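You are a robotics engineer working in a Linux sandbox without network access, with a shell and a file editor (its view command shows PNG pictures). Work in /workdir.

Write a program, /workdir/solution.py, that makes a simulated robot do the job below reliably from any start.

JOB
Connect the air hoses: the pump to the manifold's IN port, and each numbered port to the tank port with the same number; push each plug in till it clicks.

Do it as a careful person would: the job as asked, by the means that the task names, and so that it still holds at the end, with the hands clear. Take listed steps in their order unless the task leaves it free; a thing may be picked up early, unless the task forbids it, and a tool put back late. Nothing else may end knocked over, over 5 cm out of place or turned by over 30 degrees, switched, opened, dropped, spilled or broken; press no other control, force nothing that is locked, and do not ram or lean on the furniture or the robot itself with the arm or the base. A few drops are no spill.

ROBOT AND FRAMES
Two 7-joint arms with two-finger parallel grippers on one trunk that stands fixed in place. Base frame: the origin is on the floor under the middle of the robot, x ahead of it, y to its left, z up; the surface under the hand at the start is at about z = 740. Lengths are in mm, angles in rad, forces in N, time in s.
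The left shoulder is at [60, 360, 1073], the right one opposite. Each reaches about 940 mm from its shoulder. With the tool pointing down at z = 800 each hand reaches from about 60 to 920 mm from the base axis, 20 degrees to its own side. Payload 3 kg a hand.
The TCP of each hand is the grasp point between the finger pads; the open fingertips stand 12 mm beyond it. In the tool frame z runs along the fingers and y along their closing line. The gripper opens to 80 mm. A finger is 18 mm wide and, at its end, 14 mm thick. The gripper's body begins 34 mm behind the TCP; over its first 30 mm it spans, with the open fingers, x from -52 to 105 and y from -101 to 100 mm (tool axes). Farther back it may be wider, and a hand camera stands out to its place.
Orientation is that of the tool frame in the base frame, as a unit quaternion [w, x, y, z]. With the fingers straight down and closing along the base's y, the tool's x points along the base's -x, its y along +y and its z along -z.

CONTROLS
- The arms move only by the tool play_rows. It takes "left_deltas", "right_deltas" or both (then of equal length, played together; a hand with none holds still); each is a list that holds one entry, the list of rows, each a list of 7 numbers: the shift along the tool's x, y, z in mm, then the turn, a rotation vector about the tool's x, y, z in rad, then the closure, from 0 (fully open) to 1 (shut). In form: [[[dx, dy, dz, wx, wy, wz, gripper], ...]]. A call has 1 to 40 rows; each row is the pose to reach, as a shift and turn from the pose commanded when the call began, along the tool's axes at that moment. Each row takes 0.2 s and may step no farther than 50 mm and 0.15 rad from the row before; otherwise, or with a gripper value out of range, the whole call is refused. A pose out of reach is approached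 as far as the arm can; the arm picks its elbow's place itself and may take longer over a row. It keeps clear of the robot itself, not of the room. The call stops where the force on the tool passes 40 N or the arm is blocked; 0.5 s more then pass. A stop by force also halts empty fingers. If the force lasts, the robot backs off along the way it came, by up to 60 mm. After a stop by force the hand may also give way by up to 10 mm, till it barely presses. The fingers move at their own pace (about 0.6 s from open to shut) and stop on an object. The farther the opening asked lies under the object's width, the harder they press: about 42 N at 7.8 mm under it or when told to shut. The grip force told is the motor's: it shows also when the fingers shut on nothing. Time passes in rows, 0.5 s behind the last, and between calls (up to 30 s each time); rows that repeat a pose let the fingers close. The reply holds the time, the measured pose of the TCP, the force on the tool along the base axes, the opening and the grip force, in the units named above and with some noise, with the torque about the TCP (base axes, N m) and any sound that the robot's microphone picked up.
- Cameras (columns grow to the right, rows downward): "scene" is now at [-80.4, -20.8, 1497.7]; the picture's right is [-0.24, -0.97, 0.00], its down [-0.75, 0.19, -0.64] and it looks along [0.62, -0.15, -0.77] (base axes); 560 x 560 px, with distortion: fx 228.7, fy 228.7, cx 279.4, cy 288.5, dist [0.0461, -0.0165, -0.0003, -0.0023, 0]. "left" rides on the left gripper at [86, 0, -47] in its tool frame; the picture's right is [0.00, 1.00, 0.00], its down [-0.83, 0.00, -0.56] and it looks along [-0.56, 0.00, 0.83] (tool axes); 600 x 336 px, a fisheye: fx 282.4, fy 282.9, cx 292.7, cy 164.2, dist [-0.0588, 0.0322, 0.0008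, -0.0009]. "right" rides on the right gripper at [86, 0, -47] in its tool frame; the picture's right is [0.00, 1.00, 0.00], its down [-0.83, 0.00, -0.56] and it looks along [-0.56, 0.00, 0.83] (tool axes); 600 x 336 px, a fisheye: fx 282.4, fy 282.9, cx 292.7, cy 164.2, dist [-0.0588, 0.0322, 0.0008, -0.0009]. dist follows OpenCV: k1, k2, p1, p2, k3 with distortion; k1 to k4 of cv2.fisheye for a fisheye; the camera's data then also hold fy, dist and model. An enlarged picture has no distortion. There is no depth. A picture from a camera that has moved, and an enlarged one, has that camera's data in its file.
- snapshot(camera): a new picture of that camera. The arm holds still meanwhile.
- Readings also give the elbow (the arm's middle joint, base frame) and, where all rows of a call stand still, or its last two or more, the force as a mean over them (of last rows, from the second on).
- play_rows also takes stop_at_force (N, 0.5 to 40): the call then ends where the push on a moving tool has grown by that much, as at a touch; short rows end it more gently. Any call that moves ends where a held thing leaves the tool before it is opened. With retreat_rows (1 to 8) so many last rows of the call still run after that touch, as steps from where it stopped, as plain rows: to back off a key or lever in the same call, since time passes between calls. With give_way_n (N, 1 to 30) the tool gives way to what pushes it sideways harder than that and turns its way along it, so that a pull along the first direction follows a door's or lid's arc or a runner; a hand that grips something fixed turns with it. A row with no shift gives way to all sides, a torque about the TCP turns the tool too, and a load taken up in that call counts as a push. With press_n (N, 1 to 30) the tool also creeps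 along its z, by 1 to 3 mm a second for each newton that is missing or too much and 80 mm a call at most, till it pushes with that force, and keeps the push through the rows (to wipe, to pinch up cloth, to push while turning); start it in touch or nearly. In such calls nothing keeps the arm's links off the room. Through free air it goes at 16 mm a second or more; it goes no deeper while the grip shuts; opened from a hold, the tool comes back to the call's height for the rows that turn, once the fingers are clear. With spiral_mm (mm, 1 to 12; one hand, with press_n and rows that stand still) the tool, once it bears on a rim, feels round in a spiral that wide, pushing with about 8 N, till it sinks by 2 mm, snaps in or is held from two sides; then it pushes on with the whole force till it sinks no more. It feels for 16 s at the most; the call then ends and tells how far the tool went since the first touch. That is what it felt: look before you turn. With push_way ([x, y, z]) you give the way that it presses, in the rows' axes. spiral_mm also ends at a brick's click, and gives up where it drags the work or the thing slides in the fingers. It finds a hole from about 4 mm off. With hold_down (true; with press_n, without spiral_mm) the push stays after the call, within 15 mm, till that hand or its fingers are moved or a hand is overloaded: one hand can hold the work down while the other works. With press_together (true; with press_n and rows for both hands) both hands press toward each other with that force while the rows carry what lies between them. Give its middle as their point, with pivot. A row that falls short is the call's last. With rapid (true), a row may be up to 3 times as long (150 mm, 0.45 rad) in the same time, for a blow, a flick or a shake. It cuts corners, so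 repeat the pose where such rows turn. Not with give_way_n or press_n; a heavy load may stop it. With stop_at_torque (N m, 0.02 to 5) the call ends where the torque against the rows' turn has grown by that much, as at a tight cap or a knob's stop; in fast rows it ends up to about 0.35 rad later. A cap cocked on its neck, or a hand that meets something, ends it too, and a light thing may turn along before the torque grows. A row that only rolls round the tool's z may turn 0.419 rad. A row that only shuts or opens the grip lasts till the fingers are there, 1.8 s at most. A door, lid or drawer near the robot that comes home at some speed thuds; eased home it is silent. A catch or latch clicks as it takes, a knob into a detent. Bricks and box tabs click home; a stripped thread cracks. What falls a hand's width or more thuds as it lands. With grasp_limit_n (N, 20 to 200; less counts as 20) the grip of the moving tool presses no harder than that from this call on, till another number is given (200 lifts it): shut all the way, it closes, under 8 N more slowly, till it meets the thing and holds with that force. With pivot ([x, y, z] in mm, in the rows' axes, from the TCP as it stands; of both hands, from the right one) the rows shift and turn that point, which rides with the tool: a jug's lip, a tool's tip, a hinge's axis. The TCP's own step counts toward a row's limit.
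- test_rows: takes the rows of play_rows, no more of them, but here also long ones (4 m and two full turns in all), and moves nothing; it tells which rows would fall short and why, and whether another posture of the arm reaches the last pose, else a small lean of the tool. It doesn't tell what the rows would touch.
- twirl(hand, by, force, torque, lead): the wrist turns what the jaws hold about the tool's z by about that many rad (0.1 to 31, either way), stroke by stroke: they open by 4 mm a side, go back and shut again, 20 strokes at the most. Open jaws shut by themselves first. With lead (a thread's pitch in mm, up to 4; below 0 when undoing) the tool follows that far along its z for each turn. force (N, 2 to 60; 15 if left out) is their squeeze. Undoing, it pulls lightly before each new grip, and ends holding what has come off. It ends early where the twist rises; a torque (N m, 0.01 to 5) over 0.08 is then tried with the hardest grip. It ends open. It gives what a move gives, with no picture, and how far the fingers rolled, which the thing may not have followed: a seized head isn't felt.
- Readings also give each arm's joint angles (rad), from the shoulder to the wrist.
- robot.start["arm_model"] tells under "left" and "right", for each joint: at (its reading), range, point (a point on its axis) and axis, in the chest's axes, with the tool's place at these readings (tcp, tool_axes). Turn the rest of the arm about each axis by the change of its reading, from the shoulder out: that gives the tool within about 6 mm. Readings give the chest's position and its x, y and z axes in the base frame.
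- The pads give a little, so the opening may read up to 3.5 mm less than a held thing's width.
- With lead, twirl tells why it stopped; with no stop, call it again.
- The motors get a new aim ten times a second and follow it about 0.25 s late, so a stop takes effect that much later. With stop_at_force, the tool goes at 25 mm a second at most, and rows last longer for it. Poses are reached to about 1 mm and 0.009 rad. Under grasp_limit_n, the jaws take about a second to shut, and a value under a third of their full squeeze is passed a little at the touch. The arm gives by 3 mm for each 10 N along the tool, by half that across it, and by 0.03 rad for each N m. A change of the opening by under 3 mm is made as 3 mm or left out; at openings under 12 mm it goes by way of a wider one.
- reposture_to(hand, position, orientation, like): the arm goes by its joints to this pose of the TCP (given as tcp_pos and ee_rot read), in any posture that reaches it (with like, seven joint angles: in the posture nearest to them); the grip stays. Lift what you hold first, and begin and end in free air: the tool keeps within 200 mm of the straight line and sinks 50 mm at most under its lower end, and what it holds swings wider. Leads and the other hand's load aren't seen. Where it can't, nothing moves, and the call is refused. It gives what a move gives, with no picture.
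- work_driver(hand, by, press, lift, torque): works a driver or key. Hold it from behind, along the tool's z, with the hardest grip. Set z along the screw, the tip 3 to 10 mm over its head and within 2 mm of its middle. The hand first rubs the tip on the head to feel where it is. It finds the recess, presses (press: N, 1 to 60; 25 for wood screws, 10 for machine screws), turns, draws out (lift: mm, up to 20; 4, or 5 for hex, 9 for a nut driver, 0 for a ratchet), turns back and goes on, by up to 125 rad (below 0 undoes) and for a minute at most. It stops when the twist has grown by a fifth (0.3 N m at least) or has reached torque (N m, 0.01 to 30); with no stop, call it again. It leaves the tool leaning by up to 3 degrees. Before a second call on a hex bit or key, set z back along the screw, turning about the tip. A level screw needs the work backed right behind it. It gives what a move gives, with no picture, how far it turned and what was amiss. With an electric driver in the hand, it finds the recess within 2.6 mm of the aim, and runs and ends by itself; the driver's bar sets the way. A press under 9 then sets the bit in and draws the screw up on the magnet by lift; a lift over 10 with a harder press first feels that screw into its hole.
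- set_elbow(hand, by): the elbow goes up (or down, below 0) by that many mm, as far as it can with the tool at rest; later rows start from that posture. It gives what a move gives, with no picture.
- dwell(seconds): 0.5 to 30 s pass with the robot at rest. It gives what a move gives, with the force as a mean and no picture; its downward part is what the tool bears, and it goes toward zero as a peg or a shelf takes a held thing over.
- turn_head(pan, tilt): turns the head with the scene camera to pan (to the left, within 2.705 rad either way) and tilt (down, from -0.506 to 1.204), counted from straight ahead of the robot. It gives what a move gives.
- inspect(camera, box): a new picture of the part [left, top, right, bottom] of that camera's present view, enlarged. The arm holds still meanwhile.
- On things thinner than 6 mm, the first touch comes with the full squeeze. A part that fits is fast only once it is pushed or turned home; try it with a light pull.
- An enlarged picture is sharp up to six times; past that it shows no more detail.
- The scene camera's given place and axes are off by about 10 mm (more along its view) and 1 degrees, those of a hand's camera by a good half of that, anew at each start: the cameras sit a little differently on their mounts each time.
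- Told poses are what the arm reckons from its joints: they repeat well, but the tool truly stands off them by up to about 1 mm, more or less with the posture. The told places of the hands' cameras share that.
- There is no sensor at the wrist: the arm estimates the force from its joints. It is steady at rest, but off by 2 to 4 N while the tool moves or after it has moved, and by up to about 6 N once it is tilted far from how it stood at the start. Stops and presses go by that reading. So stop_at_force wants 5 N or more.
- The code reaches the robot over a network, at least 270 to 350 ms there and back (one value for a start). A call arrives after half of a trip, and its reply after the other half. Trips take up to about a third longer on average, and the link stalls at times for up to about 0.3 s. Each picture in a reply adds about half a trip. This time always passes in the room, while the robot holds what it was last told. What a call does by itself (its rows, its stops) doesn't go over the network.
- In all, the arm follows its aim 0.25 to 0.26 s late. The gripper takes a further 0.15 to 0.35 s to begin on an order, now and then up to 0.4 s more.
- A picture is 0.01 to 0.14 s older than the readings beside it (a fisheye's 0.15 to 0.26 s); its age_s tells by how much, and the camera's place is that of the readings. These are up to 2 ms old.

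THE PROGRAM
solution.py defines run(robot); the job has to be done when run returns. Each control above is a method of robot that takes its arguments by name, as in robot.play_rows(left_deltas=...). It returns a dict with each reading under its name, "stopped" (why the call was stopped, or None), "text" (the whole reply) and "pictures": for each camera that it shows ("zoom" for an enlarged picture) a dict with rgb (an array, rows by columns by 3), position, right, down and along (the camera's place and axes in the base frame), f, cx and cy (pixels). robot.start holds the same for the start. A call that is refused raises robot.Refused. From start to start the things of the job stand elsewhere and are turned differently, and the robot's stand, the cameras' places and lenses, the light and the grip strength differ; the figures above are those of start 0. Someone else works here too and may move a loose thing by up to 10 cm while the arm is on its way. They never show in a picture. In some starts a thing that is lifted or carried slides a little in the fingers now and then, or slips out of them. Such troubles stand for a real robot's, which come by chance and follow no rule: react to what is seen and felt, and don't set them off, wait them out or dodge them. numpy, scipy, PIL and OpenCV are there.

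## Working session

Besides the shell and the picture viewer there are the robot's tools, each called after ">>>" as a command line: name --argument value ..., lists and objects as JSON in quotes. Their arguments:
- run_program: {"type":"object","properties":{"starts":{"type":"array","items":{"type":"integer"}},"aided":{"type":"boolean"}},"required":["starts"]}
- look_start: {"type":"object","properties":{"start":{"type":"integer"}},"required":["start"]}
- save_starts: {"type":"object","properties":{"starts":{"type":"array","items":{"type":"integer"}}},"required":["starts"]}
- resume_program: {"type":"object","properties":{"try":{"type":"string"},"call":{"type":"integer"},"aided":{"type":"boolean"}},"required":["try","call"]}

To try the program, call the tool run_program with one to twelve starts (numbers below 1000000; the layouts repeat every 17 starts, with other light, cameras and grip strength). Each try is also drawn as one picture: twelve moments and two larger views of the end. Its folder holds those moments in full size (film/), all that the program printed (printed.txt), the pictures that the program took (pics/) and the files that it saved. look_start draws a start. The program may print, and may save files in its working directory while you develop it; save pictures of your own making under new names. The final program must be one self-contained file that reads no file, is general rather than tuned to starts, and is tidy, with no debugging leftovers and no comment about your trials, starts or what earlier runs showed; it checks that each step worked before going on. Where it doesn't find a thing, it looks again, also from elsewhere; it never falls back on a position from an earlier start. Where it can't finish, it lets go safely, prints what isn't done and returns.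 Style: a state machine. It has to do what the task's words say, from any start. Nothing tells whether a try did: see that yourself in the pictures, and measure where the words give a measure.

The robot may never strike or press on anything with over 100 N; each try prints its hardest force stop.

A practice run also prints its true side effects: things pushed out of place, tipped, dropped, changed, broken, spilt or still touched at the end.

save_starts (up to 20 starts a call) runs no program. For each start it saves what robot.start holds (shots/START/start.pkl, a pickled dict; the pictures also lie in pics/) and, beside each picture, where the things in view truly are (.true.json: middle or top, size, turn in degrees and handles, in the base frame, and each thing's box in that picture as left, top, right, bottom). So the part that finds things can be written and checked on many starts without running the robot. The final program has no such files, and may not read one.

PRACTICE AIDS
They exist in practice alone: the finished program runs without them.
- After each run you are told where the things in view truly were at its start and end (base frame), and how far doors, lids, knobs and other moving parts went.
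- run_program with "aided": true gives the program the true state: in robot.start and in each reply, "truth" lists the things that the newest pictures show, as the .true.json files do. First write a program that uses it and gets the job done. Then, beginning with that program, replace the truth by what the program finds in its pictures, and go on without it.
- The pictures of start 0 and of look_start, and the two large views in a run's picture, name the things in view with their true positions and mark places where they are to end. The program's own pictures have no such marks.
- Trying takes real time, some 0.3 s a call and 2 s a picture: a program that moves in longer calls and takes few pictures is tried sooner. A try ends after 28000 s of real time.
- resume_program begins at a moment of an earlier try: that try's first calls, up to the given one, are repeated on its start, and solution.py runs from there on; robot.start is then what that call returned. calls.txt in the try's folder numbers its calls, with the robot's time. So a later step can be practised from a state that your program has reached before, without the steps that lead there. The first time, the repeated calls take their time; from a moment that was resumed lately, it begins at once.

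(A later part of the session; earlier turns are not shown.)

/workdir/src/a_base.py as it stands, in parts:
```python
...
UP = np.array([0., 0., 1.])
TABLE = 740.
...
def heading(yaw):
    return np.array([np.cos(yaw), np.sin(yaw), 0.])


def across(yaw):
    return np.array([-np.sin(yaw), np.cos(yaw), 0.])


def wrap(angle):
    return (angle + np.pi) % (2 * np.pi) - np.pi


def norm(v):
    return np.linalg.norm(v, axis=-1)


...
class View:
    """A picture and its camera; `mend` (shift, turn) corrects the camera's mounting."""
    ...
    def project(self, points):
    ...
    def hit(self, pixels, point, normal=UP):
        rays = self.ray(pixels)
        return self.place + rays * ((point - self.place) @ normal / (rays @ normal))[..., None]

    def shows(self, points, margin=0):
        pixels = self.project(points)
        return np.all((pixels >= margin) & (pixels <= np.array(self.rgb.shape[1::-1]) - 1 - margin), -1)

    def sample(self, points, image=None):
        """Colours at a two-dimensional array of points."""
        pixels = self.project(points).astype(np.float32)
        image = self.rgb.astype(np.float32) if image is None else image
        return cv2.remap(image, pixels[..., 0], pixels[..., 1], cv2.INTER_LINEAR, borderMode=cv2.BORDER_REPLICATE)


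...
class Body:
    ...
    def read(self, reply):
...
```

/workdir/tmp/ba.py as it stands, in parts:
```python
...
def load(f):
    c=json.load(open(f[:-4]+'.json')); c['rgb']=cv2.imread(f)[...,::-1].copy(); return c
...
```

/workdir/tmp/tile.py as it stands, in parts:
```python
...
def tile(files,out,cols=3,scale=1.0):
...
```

```bash
cd /workdir; cat > src/c_plugs.py <<'E'


# ---------------------------------------------------------------- plugs and hoses

# Along the plug from its middle toward the nose, and its radii.
TAIL, WAIST, SHOULDER, NOSE = -20., -14., 11., 20.
TAIL_RADIUS, BARREL, NOSE_RADIUS = 4.2, 6.5, 2.75
HOSE_RADIUS, HOSE_LENGTH = 3., 500.
MAT_THICKNESS = 5.


def paleness(view):
    return np.log(cv2.GaussianBlur(view.rgb[..., ::2].min(2).astype(np.float32), (0, 0), 0.6) + 20)


def greenness(view):
    """0 to 1: how much each pixel has the hoses' colour, whatever the light's cast."""
    level = np.log(cv2.GaussianBlur(view.rgb.astype(np.float32), (0, 0), 0.6) + 10)
    over_red, over_blue = level[..., 1] - level[..., 0], level[..., 1] - level[..., 2]
    over_red, over_blue = over_red - np.median(over_red), over_blue - np.median(over_blue)
    return np.clip((np.minimum(over_red, 2 * over_blue) - 0.15) / 0.25, 0, 1)


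def plug_outline(view, centre, yaw):
    """Points on a lying plug's outline as the view sees it, from its middle, and the outward normals."""
    way = heading(yaw)
    side = np.cross(way, centre - view.place)
    side /= norm(side)
    near = np.cross(way, side)
    along = np.r_[-18, -16, np.arange(-12, 10, 3), 14, 16, 18]
    radius = np.where(along > SHOULDER, NOSE_RADIUS, np.interp(along, [TAIL, WAIST], [TAIL_RADIUS, BARREL]))
    points = [along[:, None] * way + sign * radius[:, None] * side for sign in (1, -1)]
    normals = [np.tile(sign * side, (len(along), 1)) for sign in (1, -1)]
    for end, rim, spots in ((TAIL, TAIL_RADIUS, np.linspace(-2, 2, 6)), (SHOULDER, BARREL, (-5.2, -4.6, -4, 4, 4.6, 5.2))):
        spots = np.array(spots, float)[:, None]
        facing = (view.place - centre) @ way * end > 0
        bulge = np.sqrt(rim**2 - spots**2) * (-1 if facing and end > 0 else 1)
        points.append(end * way + spots * side + bulge * near)
        normals.append(np.tile(np.sign(end) * way, (len(spots), 1)))
    return np.concatenate(points), np.concatenate(normals)


def fit_plug(view, pale, centre, yaw):
    """Lays a plug's outline on the picture's edges; returns its middle, its yaw and how well it fits."""
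    pixel = norm(centre - view.place) / view.focal[0]
    span = np.arange(-3, 4)
    for step in (1.5, 0.5, 0.17):
        shifts = np.array([[x, y, 0.] for x in span for y in span]) * step
        tries = []
        for turn in yaw + span * step / 14:
            points, normals = plug_outline(view, centre, turn)
            points, reach = centre + shifts[:, None] + points, normals * max(step, pixel, 0.3)
            contrast = view.sample(points - reach, pale) - view.sample(points + reach, pale)
            score = np.tanh(contrast / 0.25).mean(1)
            tries.append((score.max(), turn, centre + shifts[np.argmax(score)]))
        score, yaw, centre = max(tries, key=lambda t: t[0])
    return centre, wrap(yaw), score


class Plug:
    """A plug that lies loose: its middle and the way its nose points."""

    def __init__(self, centre, yaw, fit=1.):
        self.centre, self.yaw, self.fit = centre, yaw, fit
        self.tail = centre + TAIL * heading(yaw)


class TopView:
    """Pictures laid onto the work surface, one cell a millimetre."""

    def __init__(self, views, low, high, ground):
        self.views, self.low, self.ground = views, np.array(low, float), ground
        self.pales = [paleness(view) for view in views]
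        x, y = np.meshgrid(np.arange(low[0], high[0]), np.arange(low[1], high[1]), indexing='ij')
        grid = np.stack([x, y, x], -1).astype(float)
        grid[..., 2] = ground(grid) + HOSE_RADIUS
        self.green, self.seen = np.zeros(x.shape, np.float32), np.zeros(x.shape, bool)
        for view in views:
            shown = view.shows(grid)
            self.green = np.maximum(self.green, view.sample(grid, greenness(view)) * shown)
            self.seen |= shown

    def at(self, points, layer=None):
        """The greenness (or another layer) under these points; 0 outside."""
        layer = self.green if layer is None else layer
        cells = np.round(np.asarray(points)[..., :2] - self.low).astype(int)
        inside = np.all((cells >= 0) & (cells < layer.shape), -1)
        return layer[cells[..., 0] * inside, cells[..., 1] * inside] * inside

    def hose_ends(self):
        """Places where a hose runs out, with the way it heads there."""
        spots = np.argwhere(self.green[::2, ::2] > 0.5) * 2 + self.low
        soft = cv2.GaussianBlur(self.green, (0, 0), 1.2)
        yaws = np.linspace(-np.pi, np.pi, 36, endpoint=False)
        scores = []
        for yaw in yaws:
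            way = heading(yaw)[:2]
            behind = np.mean([self.at(spots - way * s, soft) for s in (0, 4, 8, 12)], 0)
            ahead = np.mean([self.at(spots + way * s + across(yaw)[:2] * t, soft)
                             for s in (4, 7, 10) for t in (-3, 0, 3)], 0)
            scores.append(behind - 2 * ahead)
        best, ends = np.max(scores, 0), []
        for i in np.argsort(-best)[:np.sum(best > 0.45)]:
            if all(norm(spots[i] - spot) > 9 for spot, _ in ends):
                ends.append((spots[i], yaws[np.argmax([score[i] for score in scores])]))
        return ends

    def plugs(self, allowed=lambda spot: True):
        found = []
        for spot, yaw in [end for end in self.hose_ends() if allowed(end[0])][:40]:
            fits = []
            for turn in yaw + np.array([0, -0.45, 0.45]):
                centre = np.r_[spot, 0] + (1 - TAIL) * heading(turn)
                centre[2] = self.ground(centre) + BARREL
                k = np.argmin([norm(view.project(centre) / view.rgb.shape[1::-1] - 0.5) for view in self.views])
                if self.views[k].shows(centre, 5):
                    fits.append(Plug(*fit_plug(self.views[k], self.pales[k], centre, turn)))
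            found += sorted(fits, key=lambda plug: -plug.fit)[:1]
        plugs = []
        for plug in sorted(found, key=lambda plug: -plug.fit):
            if plug.fit > 0.2 and all(norm(plug.centre - other.centre) > 11 for other in plugs):
                plugs.append(plug)
        return plugs

    def trace(self, start, yaw, goals):
        """Follows a hose, straight through crossings; returns its course and the goal it ends at, if any."""
        ridge = cv2.GaussianBlur(self.green, (0, 0), 1.5)
        along = np.arange(2., 37, 2)
        kinks, bends = (a.reshape(-1, 1) for a in np.meshgrid(np.linspace(-0.3, 0.3, 9), np.linspace(-0.045, 0.045, 19)))
        weight = np.exp(-along / 25) / np.exp(-along / 25).sum()
        course = [np.array(start[:2], float)]
        while len(course) * 4 < HOSE_LENGTH + 120:
            way = yaw + kinks + bends * along
            fan = course[-1] + 2 * np.cumsum(np.stack([np.cos(way), np.sin(way)], -1), 1)
            score = self.at(fan, ridge) @ weight - 0.8 * kinks[:, 0]**2 - 60 * bends[:, 0]**2
            best = np.argmax(score)
            for k, goal in enumerate(goals):
                if len(course) > 30 and norm(goal[:2] - fan[best, :4]).min() < 6:
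                    return np.array(course + [goal[:2]]), k
            if score[best] < 0.15:
                break
            course.append(fan[best, 1])
            yaw = way[best, 1]
        return np.array(course), None
E
cat > tmp/p3.py <<'E'
import pickle,glob,time
exec(open('src/a_base.py').read()+open('src/b_rings.py').read()+open('src/c_plugs.py').read())
np.set_printoptions(precision=1,suppress=True,linewidth=200)
cal=pickle.load(open('tmp/cal.pkl','rb')); ims=[]
for d in sorted(glob.glob('runs/017_*')):
    log=pickle.load(open(d+'/log.pkl','rb')); print(d)
    fx=cal[d][6]
    ground=lambda p:TABLE+5*(p[...,0]>fx-220)
    for tag in('first','staged'):
        t=time.time()
        top=TopView([View(x) for x in log[tag]],(300,-700),(fx+10,260),ground); t1=time.time()-t
        pl=top.plugs(); t2=time.time()-t
        tr=[top.trace(p.tail,p.yaw+np.pi,[q.tail for q in pl]) for p in pl]
        print(tag,len(top.hose_ends()),np.array([p.fit for p in pl]).round(2).tolist(),[(k,len(c)*4) for c,k in tr],np.array([t1,t2,time.time()-t]))
        im=cv2.cvtColor((top.green*255).astype(np.uint8),cv2.COLOR_GRAY2BGR)
        for p,(c,k) in zip(pl,tr):
            f=lambda a:tuple(int(v) for v in (a[:2]-top.low)[::-1])
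            cv2.line(im,f(p.tail),f(p.centre+20*heading(p.yaw)),(0,0,255),2)
            cv2.polylines(im,[np.array([f(a) for a in c])],False,(255,0,0),1)
        ims.append(im[::-1,::-1][:420])
    tr=np.array([x['centre'] for x in log['staged_truth'] if x['name']=='hose plug'])
    for data in log['close']:
        v=View(data,cal[d][:6]); c=v.hit([300,300],UP*750)
        top=TopView([v],c[:2]-70,c[:2]+70,ground)
        p=min(top.plugs(),key=lambda p:norm(p.centre-c)); print('   close',p.centre-tr[np.argmin(norm(tr-p.centre))],round(p.fit,2),end='')
    print()
cv2.imwrite('tmp/a.png',np.vstack([np.hstack(ims[i:i+2]) for i in range(0,8,2)]))
E
python3 tmp/p3.py
```

```text
runs/017_start10
first 240 [0.9800000190734863, 0.9800000190734863, 0.9700000286102295, 0.9700000286102295, 0.9700000286102295, 0.9700000286102295, 0.9700000286102295, 0.9700000286102295, 0.9700000286102295, 0.9599999785423279, 0.4300000071525574, 0.4099999964237213, 0.4000000059604645, 0.4000000059604645, 0.38999998569488525, 0.38999998569488525, 0.3700000047683716, 0.36000001430511475, 0.36000001430511475, 0.3499999940395355, 0.3400000035762787, 0.3400000035762787, 0.33000001311302185, 0.33000001311302185, 0.33000001311302185, 0.33000001311302185, 0.3199999928474426, 0.3100000023841858, 0.3100000023841858, 0.3100000023841858, 0.30000001192092896, 0.30000001192092896, 0.25, 0.25, 0.2199999988079071] [(21, 228), (18, 228), (25, 196), (27, 212), (20, 216), (31, 292), (28, 220), (31, 212), (26, 212), (16, 192), (None, 4), (None, 4), (None, 4), (0, 216), (None, 4), (8, 312), (6, 316), (None, 4), (4, 276), (9, 180), (4, 216), (30, 272), (None, 4), (None, 4), (30, 208), (0, 312), (3, 292), (3, 212), (9, 284), (30, 188), (None, 16), (7, 212), (None, 4), (6, 256), (8, 220)] [0.3 2.1 3.2]
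staged 215 [0.9700000286102295, 0.9700000286102295, 0.9700000286102295, 0.949999988079071, 0.9100000262260437, 0.8799999952316284, 0.8700000047683716, 0.8600000143051147, 0.8600000143051147, 0.8600000143051147, 0.3400000035762787, 0.3199999928474426, 0.3199999928474426, 0.3199999928474426, 0.28999999165534973, 0.28999999165534973, 0.28999999165534973, 0.28999999165534973, 0.2800000011920929, 0.2800000011920929, 0.2800000011920929, 0.2800000011920929, 0.2800000011920929, 0.2800000011920929, 0.2800000011920929, 0.27000001072883606, 0.25999999046325684, 0.25, 0.25, 0.25, 0.25, 0.23999999463558197, 0.23999999463558197, 0.23999999463558197, 0.23999999463558197, 0.23000000417232513, 0.20999999344348907] [(10, 228), (15, 212), (13, 216), (26, 176), (11, 292), (9, 508), (11, 212), (8, 508), (7, 508), (5, 508), (1, 280), (4, 292), (9, 276), (3, 288), (4, 316), (1, 212), (None, 4), (None, 4), (None, 4), (4, 172), (8, 284), (None, 4), (5, 324), (None, 4), (None, 4), (None, 108), (2, 328), (7, 324), (None, 4), (4, 212), (2, 220), (None, 80), (3, 216), (None, 4), (None, 4), (11, 128), (None, 4)] [0.4 1.9 3.3]
   close [-0.2 -0.5 -0.5] 0.94   close [ 0.4  0.6 -0.5] 0.96   close [ 0.4  0.  -0.5] 0.85   close [-0.2 -0.1 -0.5] 0.82
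runs/017_start14
first 176 [1.0, 0.9900000095367432, 0.9900000095367432, 0.9900000095367432, 0.9900000095367432, 0.9900000095367432, 0.9800000190734863, 0.9800000190734863, 0.9800000190734863, 0.9800000190734863, 0.3700000047683716, 0.36000001430511475, 0.36000001430511475, 0.3499999940395355, 0.3400000035762787, 0.3400000035762787, 0.33000001311302185, 0.3199999928474426, 0.3100000023841858, 0.3100000023841858, 0.3100000023841858, 0.3100000023841858, 0.3100000023841858, 0.3100000023841858, 0.30000001192092896, 0.28999999165534973, 0.28999999165534973, 0.2800000011920929, 0.2800000011920929, 0.2800000011920929, 0.2800000011920929, 0.27000001072883606, 0.27000001072883606, 0.27000001072883606, 0.25999999046325684, 0.23999999463558197, 0.2199999988079071] [(15, 188), (25, 180), (11, 196), (16, 216), (14, 164), (29, 184), (28, 180), (21, 216), (18, 216), (17, 212), (9, 208), (2, 196), (18, 128), (None, 4), (3, 320), (28, 128), (4, 268), (36, 248), (5, 272), (7, 208), (None, 108), (2, 272), (0, 200), (36, 180), (4, 200), (9, 304), (28, 128), (5, 204), (6, 176), (8, 304), (None, 4), (None, 4), (2, 128), (None, 4), (11, 136), (None, 4), (None, 32)] [0.3 1.6 2.4]
staged 155 [0.9900000095367432, 0.9800000190734863, 0.9800000190734863, 0.9800000190734863, 0.9700000286102295, 0.9200000166893005, 0.9200000166893005, 0.9200000166893005, 0.8899999856948853, 0.8899999856948853, 0.38999998569488525, 0.30000001192092896, 0.30000001192092896, 0.30000001192092896, 0.30000001192092896, 0.2800000011920929, 0.2800000011920929, 0.27000001072883606, 0.27000001072883606, 0.27000001072883606, 0.27000001072883606, 0.27000001072883606, 0.27000001072883606, 0.25999999046325684, 0.25999999046325684, 0.25999999046325684, 0.25, 0.25, 0.25, 0.25, 0.23999999463558197, 0.23999999463558197, 0.23000000417232513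, 0.2199999988079071, 0.20999999344348907, 0.20999999344348907, 0.20000000298023224] [(14, 176), (13, 216), (21, 176), (22, 216), (7, 488), (11, 280), (8, 492), (4, 488), (6, 492), (11, 204), (None, 4), (5, 280), (4, 268), (0, 268), (1, 308), (0, 208), (5, 164), (None, 4), (8, 276), (None, 4), (5, 208), (3, 312), (2, 272), (None, 108), (9, 208), (None, 4), (None, 116), (4, 304), (None, 4), (2, 208), (4, 204), (None, 4), (11, 240), (None, 4), (None, 4), (None, 4), (None, 4)] [0.2 1.7 2.7]
   close [-0.5 -0.7 -0.5] 0.98   close [ 0.1 -1.5 -0.5] 0.98   close [-0.4 -1.4 -0.5] 0.96   close [-0.3 -1.5 -0.5] 0.95
runs/017_start2
first 230 [0.9800000190734863, 0.9700000286102295, 0.9700000286102295, 0.9700000286102295, 0.9700000286102295, 0.9700000286102295, 0.9700000286102295, 0.9599999785423279, 0.9599999785423279, 0.9599999785423279, 0.4399999976158142, 0.4300000071525574, 0.36000001430511475, 0.3499999940395355, 0.3499999940395355, 0.33000001311302185, 0.33000001311302185, 0.33000001311302185, 0.3199999928474426, 0.3199999928474426, 0.3199999928474426, 0.3199999928474426, 0.3199999928474426, 0.30000001192092896, 0.30000001192092896, 0.30000001192092896, 0.30000001192092896, 0.27000001072883606, 0.27000001072883606, 0.27000001072883606, 0.25999999046325684, 0.25999999046325684, 0.25999999046325684, 0.25999999046325684, 0.25999999046325684, 0.23999999463558197] [(13, 184), (19, 212), (17, 128), (11, 196), (28, 220), (26, 176), (18, 220), (21, 212), (23, 216), (24, 168), (9, 192), (3, 196), (4, 312), (0, 180), (None, 108), (5, 204), (None, 112), (None, 120), (9, 280), (1, 212), (22, 152), (3, 288), (2, 216), (5, 284), (6, 332), (None, 4), (8, 324), (None, 4), (1, 280), (None, 4), (None, 4), (None, 4), (2, 188), (None, 4), (0, 260), (None, 4)] [0.3 1.9 3. ]
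staged 208 [0.9700000286102295, 0.9599999785423279, 0.9599999785423279, 0.9599999785423279, 0.949999988079071, 0.9100000262260437, 0.8899999856948853, 0.8700000047683716, 0.8700000047683716, 0.8600000143051147, 0.3100000023841858, 0.30000001192092896, 0.30000001192092896, 0.28999999165534973, 0.28999999165534973, 0.28999999165534973, 0.28999999165534973, 0.2800000011920929, 0.2800000011920929, 0.2800000011920929, 0.2800000011920929, 0.27000001072883606, 0.27000001072883606, 0.25999999046325684, 0.25, 0.25, 0.25, 0.25, 0.25, 0.23999999463558197, 0.23000000417232513, 0.23000000417232513, 0.2199999988079071, 0.2199999988079071, 0.2199999988079071, 0.20999999344348907] [(10, 212), (25, 176), (16, 212), (14, 176), (13, 288), (26, 184), (18, 216), (18, 284), (26, 320), (13, 216), (3, 288), (12, 184), (10, 128), (4, 288), (12, 236), (8, 184), (1, 288), (None, 4), (7, 284), (3, 216), (None, 4), (None, 4), (None, 4), (None, 4), (None, 4), (2, 328), (8, 320), (None, 4), (4, 220), (1, 204), (7, 212), (None, 4), (5, 212), (7, 172), (4, 316), (None, 4)] [0.3 1.8 2.9]
   close [-1.9 -2.2  0.5] 0.89   close [-2.3 -1.2 -0.5] 0.88   close [-1.7 -2.1 -0.5] 0.74   close [-1.2 -2.2 -0.5] 0.71
runs/017_start3
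first 195 [0.9900000095367432, 0.9900000095367432, 0.9900000095367432, 0.9800000190734863, 0.9800000190734863, 0.9800000190734863, 0.9800000190734863, 0.9700000286102295, 0.9700000286102295, 0.9700000286102295, 0.3799999952316284, 0.3499999940395355, 0.3499999940395355, 0.3499999940395355, 0.3400000035762787, 0.33000001311302185, 0.33000001311302185, 0.33000001311302185, 0.33000001311302185, 0.33000001311302185, 0.33000001311302185, 0.3199999928474426, 0.3100000023841858, 0.3100000023841858, 0.30000001192092896, 0.30000001192092896, 0.30000001192092896, 0.30000001192092896, 0.28999999165534973, 0.2800000011920929, 0.27000001072883606, 0.27000001072883606, 0.25, 0.23999999463558197, 0.23000000417232513, 0.23000000417232513, 0.23000000417232513, 0.23000000417232513, 0.20999999344348907] [(23, 272), (6, 496), (26, 176), (15, 224), (27, 188), (19, 208), (1, 496), (23, 220), (28, 280), (15, 268), (0, 308), (None, 4), (None, 72), (1, 308), (26, 128), (17, 128), (None, 20), (None, 104), (26, 132), (37, 212), (37, 132), (None, 116), (28, 268), (0, 272), (None, 4), (27, 128), (5, 316), (8, 300), (4, 212), (6, 440), (0, 160), (None, 4), (None, 4), (None, 4), (7, 220), (None, 4), (None, 4), (20, 132), (2, 164)] [0.2 1.6 2.7]
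staged 176 [0.9900000095367432, 0.9800000190734863, 0.9800000190734863, 0.9700000286102295, 0.9100000262260437, 0.8700000047683716, 0.8399999737739563, 0.8299999833106995, 0.8299999833106995, 0.8299999833106995, 0.33000001311302185, 0.3199999928474426, 0.3100000023841858, 0.30000001192092896, 0.30000001192092896, 0.30000001192092896, 0.28999999165534973, 0.28999999165534973, 0.2800000011920929, 0.2800000011920929, 0.2800000011920929, 0.2800000011920929, 0.27000001072883606, 0.27000001072883606, 0.27000001072883606, 0.27000001072883606, 0.27000001072883606, 0.25999999046325684, 0.25999999046325684, 0.25999999046325684, 0.23000000417232513, 0.23000000417232513, 0.23000000417232513, 0.2199999988079071, 0.20999999344348907, 0.20999999344348907] [(18, 192), (23, 128), (12, 208), (15, 212), (6, 496), (20, 188), (4, 496), (8, 496), (7, 496), (10, 208), (5, 284), (None, 4), (33, 268), (33, 192), (4, 276), (23, 148), (8, 276), (None, 4), (2, 304), (None, 4), (9, 304), (3, 316), (30, 140), (15, 148), (None, 4), (None, 116), (None, 4), (6, 212), (5, 208), (15, 200), (22, 140), (None, 4), (None, 4), (None, 20), (1, 136), (None, 4)] [0.2 2.6 3.9]
   close [ 0.2 -1.5 -0.5] 0.97   close [ 0.5 -1.3 -0.5] 0.98   close [-0.2 -1.4 -0.5] 0.94   close [ 0.3 -0.4 -0.5] 0.93
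runs/017_start7
first 215 [0.9900000095367432, 0.9900000095367432, 0.9900000095367432, 0.9800000190734863, 0.9800000190734863, 0.9700000286102295, 0.9700000286102295, 0.9700000286102295, 0.9700000286102295, 0.9599999785423279, 0.5, 0.44999998807907104, 0.38999998569488525, 0.38999998569488525, 0.3799999952316284, 0.3700000047683716, 0.36000001430511475, 0.3499999940395355, 0.3499999940395355, 0.3400000035762787, 0.3400000035762787, 0.3400000035762787, 0.33000001311302185, 0.33000001311302185, 0.33000001311302185, 0.3199999928474426, 0.3100000023841858, 0.3100000023841858, 0.3100000023841858, 0.3100000023841858, 0.2800000011920929, 0.2800000011920929, 0.25, 0.25, 0.25, 0.20999999344348907] [(21, 204), (15, 200), (20, 200), (17, 228), (7, 488), (22, 208), (17, 260), (4, 492), (18, 208), (21, 280), (None, 4), (None, 4), (1, 300), (3, 208), (5, 204), (1, 200), (None, 4), (3, 224), (29, 168), (8, 232), (2, 204), (31, 128), (1, 280), (7, 300), (None, 108), (18, 156), (17, 184), (None, 40), (17, 208), (None, 116), (None, 4), (21, 128), (8, 256), (3, 256), (None, 4), (None, 4)] [0.3 1.9 3. ]
staged 166 [0.9900000095367432, 0.9700000286102295, 0.9700000286102295, 0.9599999785423279, 0.9399999976158142, 0.9100000262260437, 0.8899999856948853, 0.8799999952316284, 0.8799999952316284, 0.8799999952316284, 0.33000001311302185, 0.3199999928474426, 0.3199999928474426, 0.3100000023841858, 0.30000001192092896, 0.28999999165534973, 0.28999999165534973, 0.2800000011920929, 0.2800000011920929, 0.2800000011920929, 0.2800000011920929, 0.27000001072883606, 0.27000001072883606, 0.27000001072883606, 0.27000001072883606, 0.27000001072883606, 0.25999999046325684, 0.25999999046325684, 0.25999999046325684, 0.25999999046325684, 0.23999999463558197, 0.2199999988079071, 0.20999999344348907] [(11, 176), (13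, 224), (15, 168), (10, 216), (12, 276), (22, 204), (12, 208), (19, 220), (18, 172), (22, 284), (24, 160), (1, 312), (4, 276), (1, 220), (0, 208), (3, 320), (2, 208), (None, 4), (7, 316), (8, 268), (None, 4), (3, 208), (5, 204), (None, 4), (None, 116), (None, 4), (5, 304), (None, 4), (3, 264), (6, 208), (None, 4), (None, 4), (None, 4)] [0.2 1.6 2.6]
   close [ 0.9 -0.6 -0.5] 0.95   close [ 0.7 -0.1 -0.5] 0.96   close [ 0.9 -0.7 -0.5] 0.94   close [ 1.2 -1.1 -0.5] 0.91
runs/017_start8
first 202 [0.9800000190734863, 0.9800000190734863, 0.9800000190734863, 0.9800000190734863, 0.9800000190734863, 0.9800000190734863, 0.9700000286102295, 0.9700000286102295, 0.9700000286102295, 0.9700000286102295, 0.4699999988079071, 0.3700000047683716, 0.3700000047683716, 0.3499999940395355, 0.3400000035762787, 0.3400000035762787, 0.3400000035762787, 0.3400000035762787, 0.3400000035762787, 0.3400000035762787, 0.33000001311302185, 0.33000001311302185, 0.3100000023841858, 0.3100000023841858, 0.3100000023841858, 0.3100000023841858, 0.3100000023841858, 0.30000001192092896, 0.30000001192092896, 0.28999999165534973, 0.27000001072883606, 0.27000001072883606, 0.27000001072883606, 0.25999999046325684, 0.23999999463558197, 0.23999999463558197, 0.2199999988079071] [(17, 212), (19, 204), (11, 200), (26, 184), (14, 212), (18, 212), (20, 208), (22, 176), (27, 216), (23, 208), (1, 312), (2, 200), (4, 208), (None, 104), (29, 176), (6, 216), (None, 4), (7, 280), (35, 176), (1, 204), (2, 284), (None, 108), (21, 212), (1, 284), (3, 196), (9, 216), (8, 308), (3, 280), (7, 208), (None, 112), (None, 4), (None, 4), (None, 4), (2, 128), (None, 4), (None, 40), (None, 4)] [0.2 1.7 2.7]
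staged 185 [0.9800000190734863, 0.9800000190734863, 0.9700000286102295, 0.9700000286102295, 0.9200000166893005, 0.8999999761581421, 0.8899999856948853, 0.8799999952316284, 0.8700000047683716, 0.8700000047683716, 0.3799999952316284, 0.3100000023841858, 0.3100000023841858, 0.30000001192092896, 0.28999999165534973, 0.28999999165534973, 0.28999999165534973, 0.2800000011920929, 0.2800000011920929, 0.2800000011920929, 0.2800000011920929, 0.2800000011920929, 0.2800000011920929, 0.2800000011920929, 0.27000001072883606, 0.27000001072883606, 0.27000001072883606, 0.25999999046325684, 0.25999999046325684, 0.25999999046325684, 0.25999999046325684, 0.25999999046325684, 0.25, 0.25, 0.23999999463558197, 0.2199999988079071, 0.20000000298023224] [(22, 188), (11, 220), (18, 220), (21, 176), (6, 496), (9, 496), (4, 496), (8, 496), (7, 496), (5, 496), (11, 212), (0, 272), (8, 272), (None, 44), (5, 276), (2, 212), (None, 4), (8, 168), (3, 276), (4, 276), (None, 4), (2, 316), (10, 304), (5, 312), (3, 216), (10, 256), (None, 4), (None, 4), (9, 212), (0, 208), (5, 212), (8, 208), (4, 212), (3, 204), (None, 4), (22, 148), (21, 140)] [0.2 1.6 3. ]
   close [ 0.4  0.4 -0.5] 0.88   close [0.3 1.3 0.5] 0.9   close [ 0.1  1.3 -0.5] 0.84   close [ 0.8  0.6 -0.5] 0.84
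```

View /workdir/tmp/a.png

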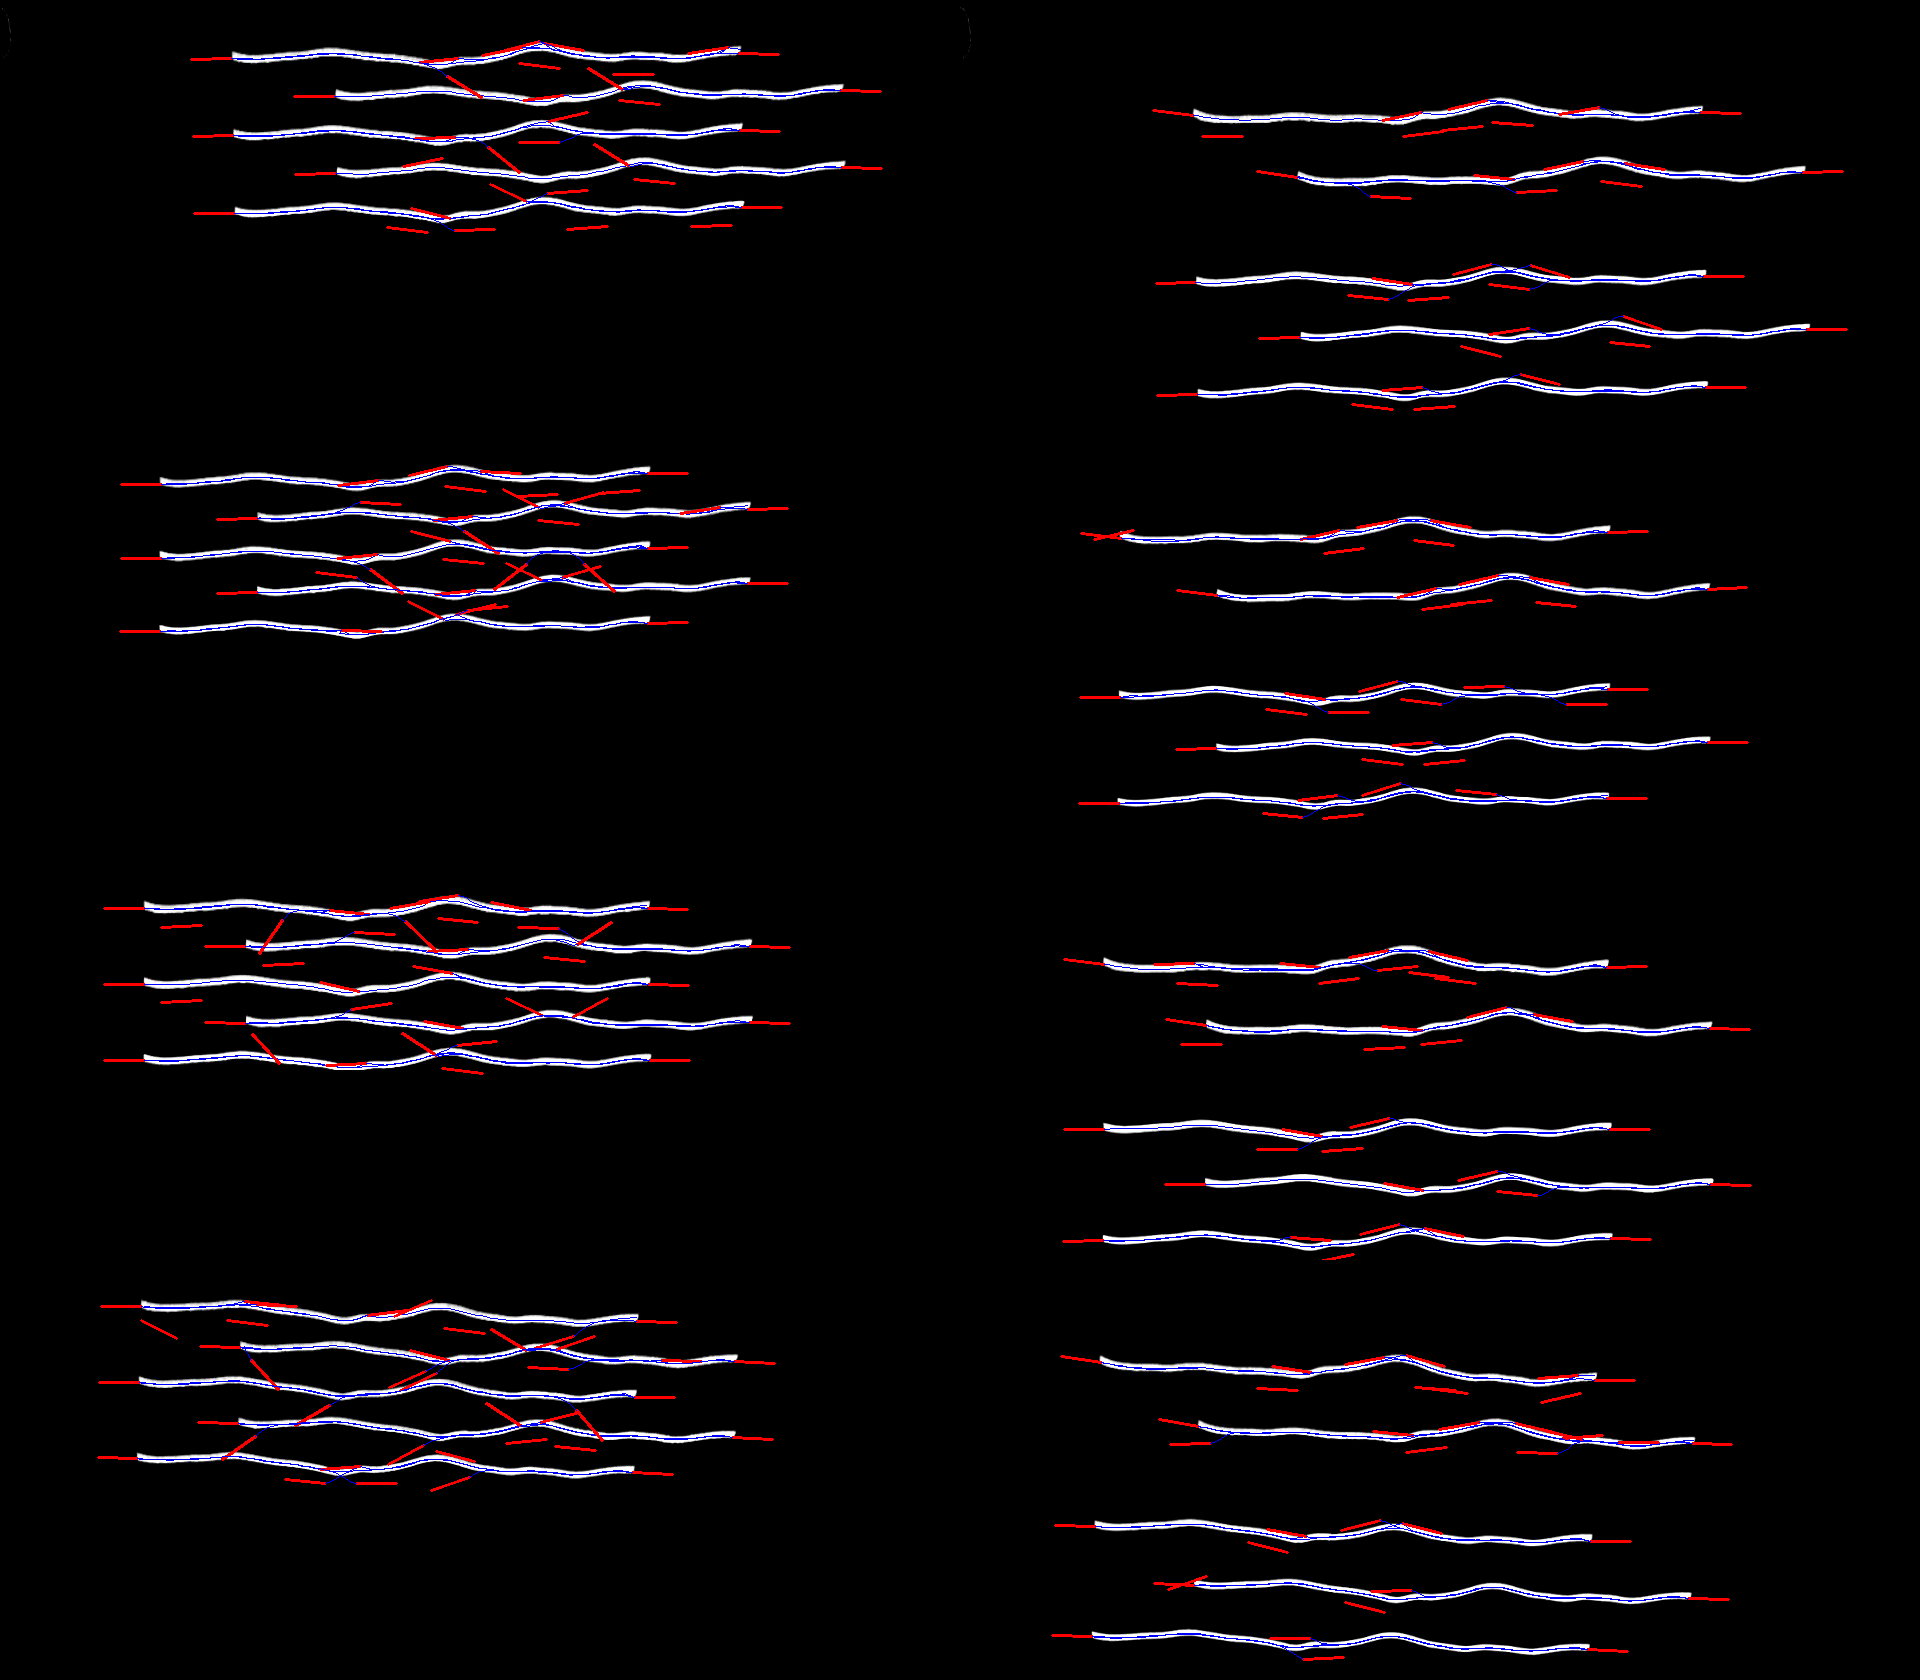

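```bash
cd /workdir && ls && ls src tmp runs && cat src/a_base.py
```

```text
pics
runs
shots
solution.py
src
start0
tmp
runs:
002_start1
003_start0
004_start0
005_start0
006_start0
007_start0
008_start0
009_start0
010_start0
011_start0
012_start0
013_start0
014_start0
015_start0
016_start0
017_start10
017_start14
017_start2
017_start3
017_start7
017_start8
018_start2

src:
a_base.py
b_rings.py
c_plugs.py

tmp:
a.png
b.png
ba.py
bin.py
c1.py
cal.pkl
e16.py
e17.py
e18.py
grid.py
h0.png
h1.png
h2.png
h3.png
h4.png
lib0.py
m0.png
m1.png
m1.py
m2.py
mont.py
p1.py
p2.py
p3.py
ring0.py
tile.py
v.py
v2.py
"""Connects an air pump, a manifold and two twin tanks with push-fit hoses."""
import cv2
import numpy as np
from scipy.optimize import least_squares, linear_sum_assignment
from scipy.spatial.transform import Rotation

HANDS = ('left', 'right')
UP = np.array([0., 0., 1.])
TABLE = 740.
FINGERS_DOWN = np.diag([-1., 1., -1.])


class Trouble(Exception):
    """A step did not work; the state machine looks again and tries anew."""


# ---------------------------------------------------------------- geometry

def heading(yaw):
    return np.array([np.cos(yaw), np.sin(yaw), 0.])


def across(yaw):
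    return np.array([-np.sin(yaw), np.cos(yaw), 0.])


def wrap(angle):
    return (angle + np.pi) % (2 * np.pi) - np.pi


def norm(v):
    return np.linalg.norm(v, axis=-1)


def pose(point, yaw=0., tilt=0., roll=0., gap=80.):
    """A hand's state: x, y, z, yaw, tilt (fingers forward), roll (left side up), gap."""
    return np.array([*point, yaw, tilt, roll, gap], float)


def changed(state, by=(0, 0, 0), **values):
    state = state.copy()
    state[:3] += by
    for name, value in values.items():
        state[('x', 'y', 'z', 'yaw', 'tilt', 'roll', 'gap').index(name)] = value
    return state


def axes(state):
    return Rotation.from_euler('ZXY', [state[3], state[5], -state[4]]).as_matrix() @ FINGERS_DOWN


# ---------------------------------------------------------------- pictures

class View:
    """A picture and its camera; `mend` (shift, turn) corrects the camera's mounting."""

    def __init__(self, data, mend=np.zeros(6)):
        self.data = data
        self.told_axes = np.array([data['right'], data['down'], data['along']], float).T
        self.told_place = np.array(data['position'], float)
        self.place = self.told_place + self.told_axes @ mend[:3]
        self.axes = self.told_axes @ Rotation.from_rotvec(mend[3:]).as_matrix()
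        self.focal = np.array([data['f'], data.get('fy', data['f'])])
        self.middle = np.array([data['cx'], data['cy']])
        self.rgb = data['rgb']

    def project(self, points):
        local = (np.asarray(points, float) - self.place) @ self.axes
        flat = local[..., :2] / np.maximum(local[..., 2:], 1e-3)
        r = norm(flat)[..., None] + 1e-9
        k = self.data.get('dist')
        if self.data.get('model') == 'fisheye':
            t = np.arctan(r)
            flat = flat * t * (1 + k[0] * t**2 + k[1] * t**4 + k[2] * t**6 + k[3] * t**8) / r
        elif k is not None:
            flat = flat * (1 + k[0] * r**2 + k[1] * r**4)
        return flat * self.focal + self.middle

    def ray(self, pixels):
        """Lines of sight of an enlarged (undistorted) picture."""
        flat = (np.asarray(pixels, float) - self.middle) / self.focal
        rays = np.concatenate([flat, np.ones_like(flat[..., :1])], -1) @ self.axes.T
        return rays / norm(rays)[..., None]

    def hit(self, pixels, point, normal=UP):
        rays = self.ray(pixels)
        return self.place + rays * ((point - self.place) @ normal / (rays @ normal))[..., None]

    def shows(self, points, margin=0):
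        pixels = self.project(points)
        return np.all((pixels >= margin) & (pixels <= np.array(self.rgb.shape[1::-1]) - 1 - margin), -1)

    def sample(self, points, image=None):
        """Colours at a two-dimensional array of points."""
        pixels = self.project(points).astype(np.float32)
        image = self.rgb.astype(np.float32) if image is None else image
        return cv2.remap(image, pixels[..., 0], pixels[..., 1], cv2.INTER_LINEAR, borderMode=cv2.BORDER_REPLICATE)


# ---------------------------------------------------------------- the robot

class Body:
    """Moves the hands through lists of states and takes enlarged pictures."""

    def __init__(self, robot):
        self.robot = robot
        self.aim = {hand: pose((0, 0, 0)) for hand in HANDS}
        self.read(robot.start)
        self.aim = {hand: self.now[hand].copy() for hand in HANDS}
        self.lens = dict(robot.start['pictures'])
        self.mend = {camera: np.zeros(6) for camera in self.lens}
        self.mount = {}
        for hand in HANDS:
            view, tool = View(self.lens[hand]), axes(self.now[hand])
            self.mount[hand] = tool.T @ (view.place - self.now[hand][:3]), tool.T @ view.axes

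    def read(self, reply):
        self.now, self.force = {}, {}
        for hand in HANDS:
            turn = Rotation.from_quat(np.roll(reply[hand + '_ee_rot'], -1)).as_matrix() @ FINGERS_DOWN
            yaw, roll, back = Rotation.from_matrix(turn).as_euler('ZXY')
            yaw = self.aim[hand][3] + wrap(yaw - self.aim[hand][3])
            self.now[hand] = pose(reply[hand + '_tcp_pos'], yaw, -back, roll, reply[hand + '_finger_gap'])
            self.force[hand] = np.array(reply[hand + '_wrist_force'])
        self.reply = reply

    def steps(self, paths, step, turn=0.13):
        """Fills in states so that no row is longer than `step` or turns more than `turn`."""
        last = np.array([self.aim[hand] for hand in paths])
        states = []
        for goal in np.stack(list(paths.values()), 1):
            move = goal - last
            count = int(max(norm(move[:, :3]).max() / step, norm(move[:, 3:6]).max() / turn)) + 1
            for i in range(1, count + 1):
                states.append(last + move * i / count)
                states[-1][:, 6] = goal[:, 6]
            last = goal
        return np.array(states)

    def rows(self, hand, states):
        tool = axes(self.aim[hand])
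        return [[*(tool.T @ (s[:3] - self.aim[hand][:3])).tolist(),
                 *Rotation.from_matrix(tool.T @ axes(s)).as_rotvec().tolist(),
                 float(np.clip(1 - s[6] / 80, 0, 1))] for s in states]

    def play(self, paths, step=48., turn=0.13, **options):
        """Runs {hand: [state, ...]}; returns why it stopped, or None."""
        states = self.steps(paths, step, turn)
        self.heard = ''
        while len(states):
            start = np.array([self.aim[hand] for hand in paths])
            within = norm(states[:40, :, 3:6] - start[:, 3:6]).max(1) < 2.4
            count = len(within) if within.all() else int(np.argmin(within))
            part, states = states[:count], states[count:]
            rows = {hand + '_deltas': [self.rows(hand, part[:, i])] for i, hand in enumerate(paths)}
            reply = self.robot.play_rows(**rows, **options)
            self.aim.update(zip(paths, part[-1].copy()))
            self.read(reply)
            self.heard += ' '.join(line for line in reply['text'].splitlines() if line.startswith('heard'))
            if reply['stopped']:
                for i, hand in enumerate(paths):
                    self.aim[hand] = self.aim_after_stop(hand, start[i], part[-1, i], reply['stopped'])
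                return reply['stopped']
        return None

    def aim_after_stop(self, hand, start, goal, why):
        now = self.now[hand]
        way = goal[:3] - start[:3]
        if "row's line" in why and norm(way) > 0 and np.allclose(start[3:6], goal[3:6]):
            return changed(start, way * ((now[:3] - start[:3]) @ way) / (way @ way), gap=goal[6])
        return changed(now, gap=goal[6])

    def camera(self, name):
        """The camera as it stands now, with its whole field of view."""
        data = self.lens[name]
        if name in HANDS:
            tool, (place, turn) = axes(self.now[name]), self.mount[name]
            right, down, along = (tool @ turn).T
            data = dict(data, position=self.now[name][:3] + tool @ place, right=right, down=down, along=along)
        return View(data, self.mend[name])

    def look(self, name, points):
        """An enlarged picture that takes in the given points."""
        whole = self.camera(name)
        pixels = whole.project(np.reshape(points, (-1, 3)))
        size = np.array(whole.rgb.shape[1::-1])
        half = np.clip(np.ptp(pixels, axis=0).max() / 2, size.max() / 12, size.min() / 2)
        middle = np.clip((pixels.min(0) + pixels.max(0)) / 2, half, size - half)
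        box = [int(round(v)) for v in (*(middle - half), *(middle + half))]
        return View(self.robot.inspect(camera=name, box=box)['pictures']['zoom'], self.mend[name])
```

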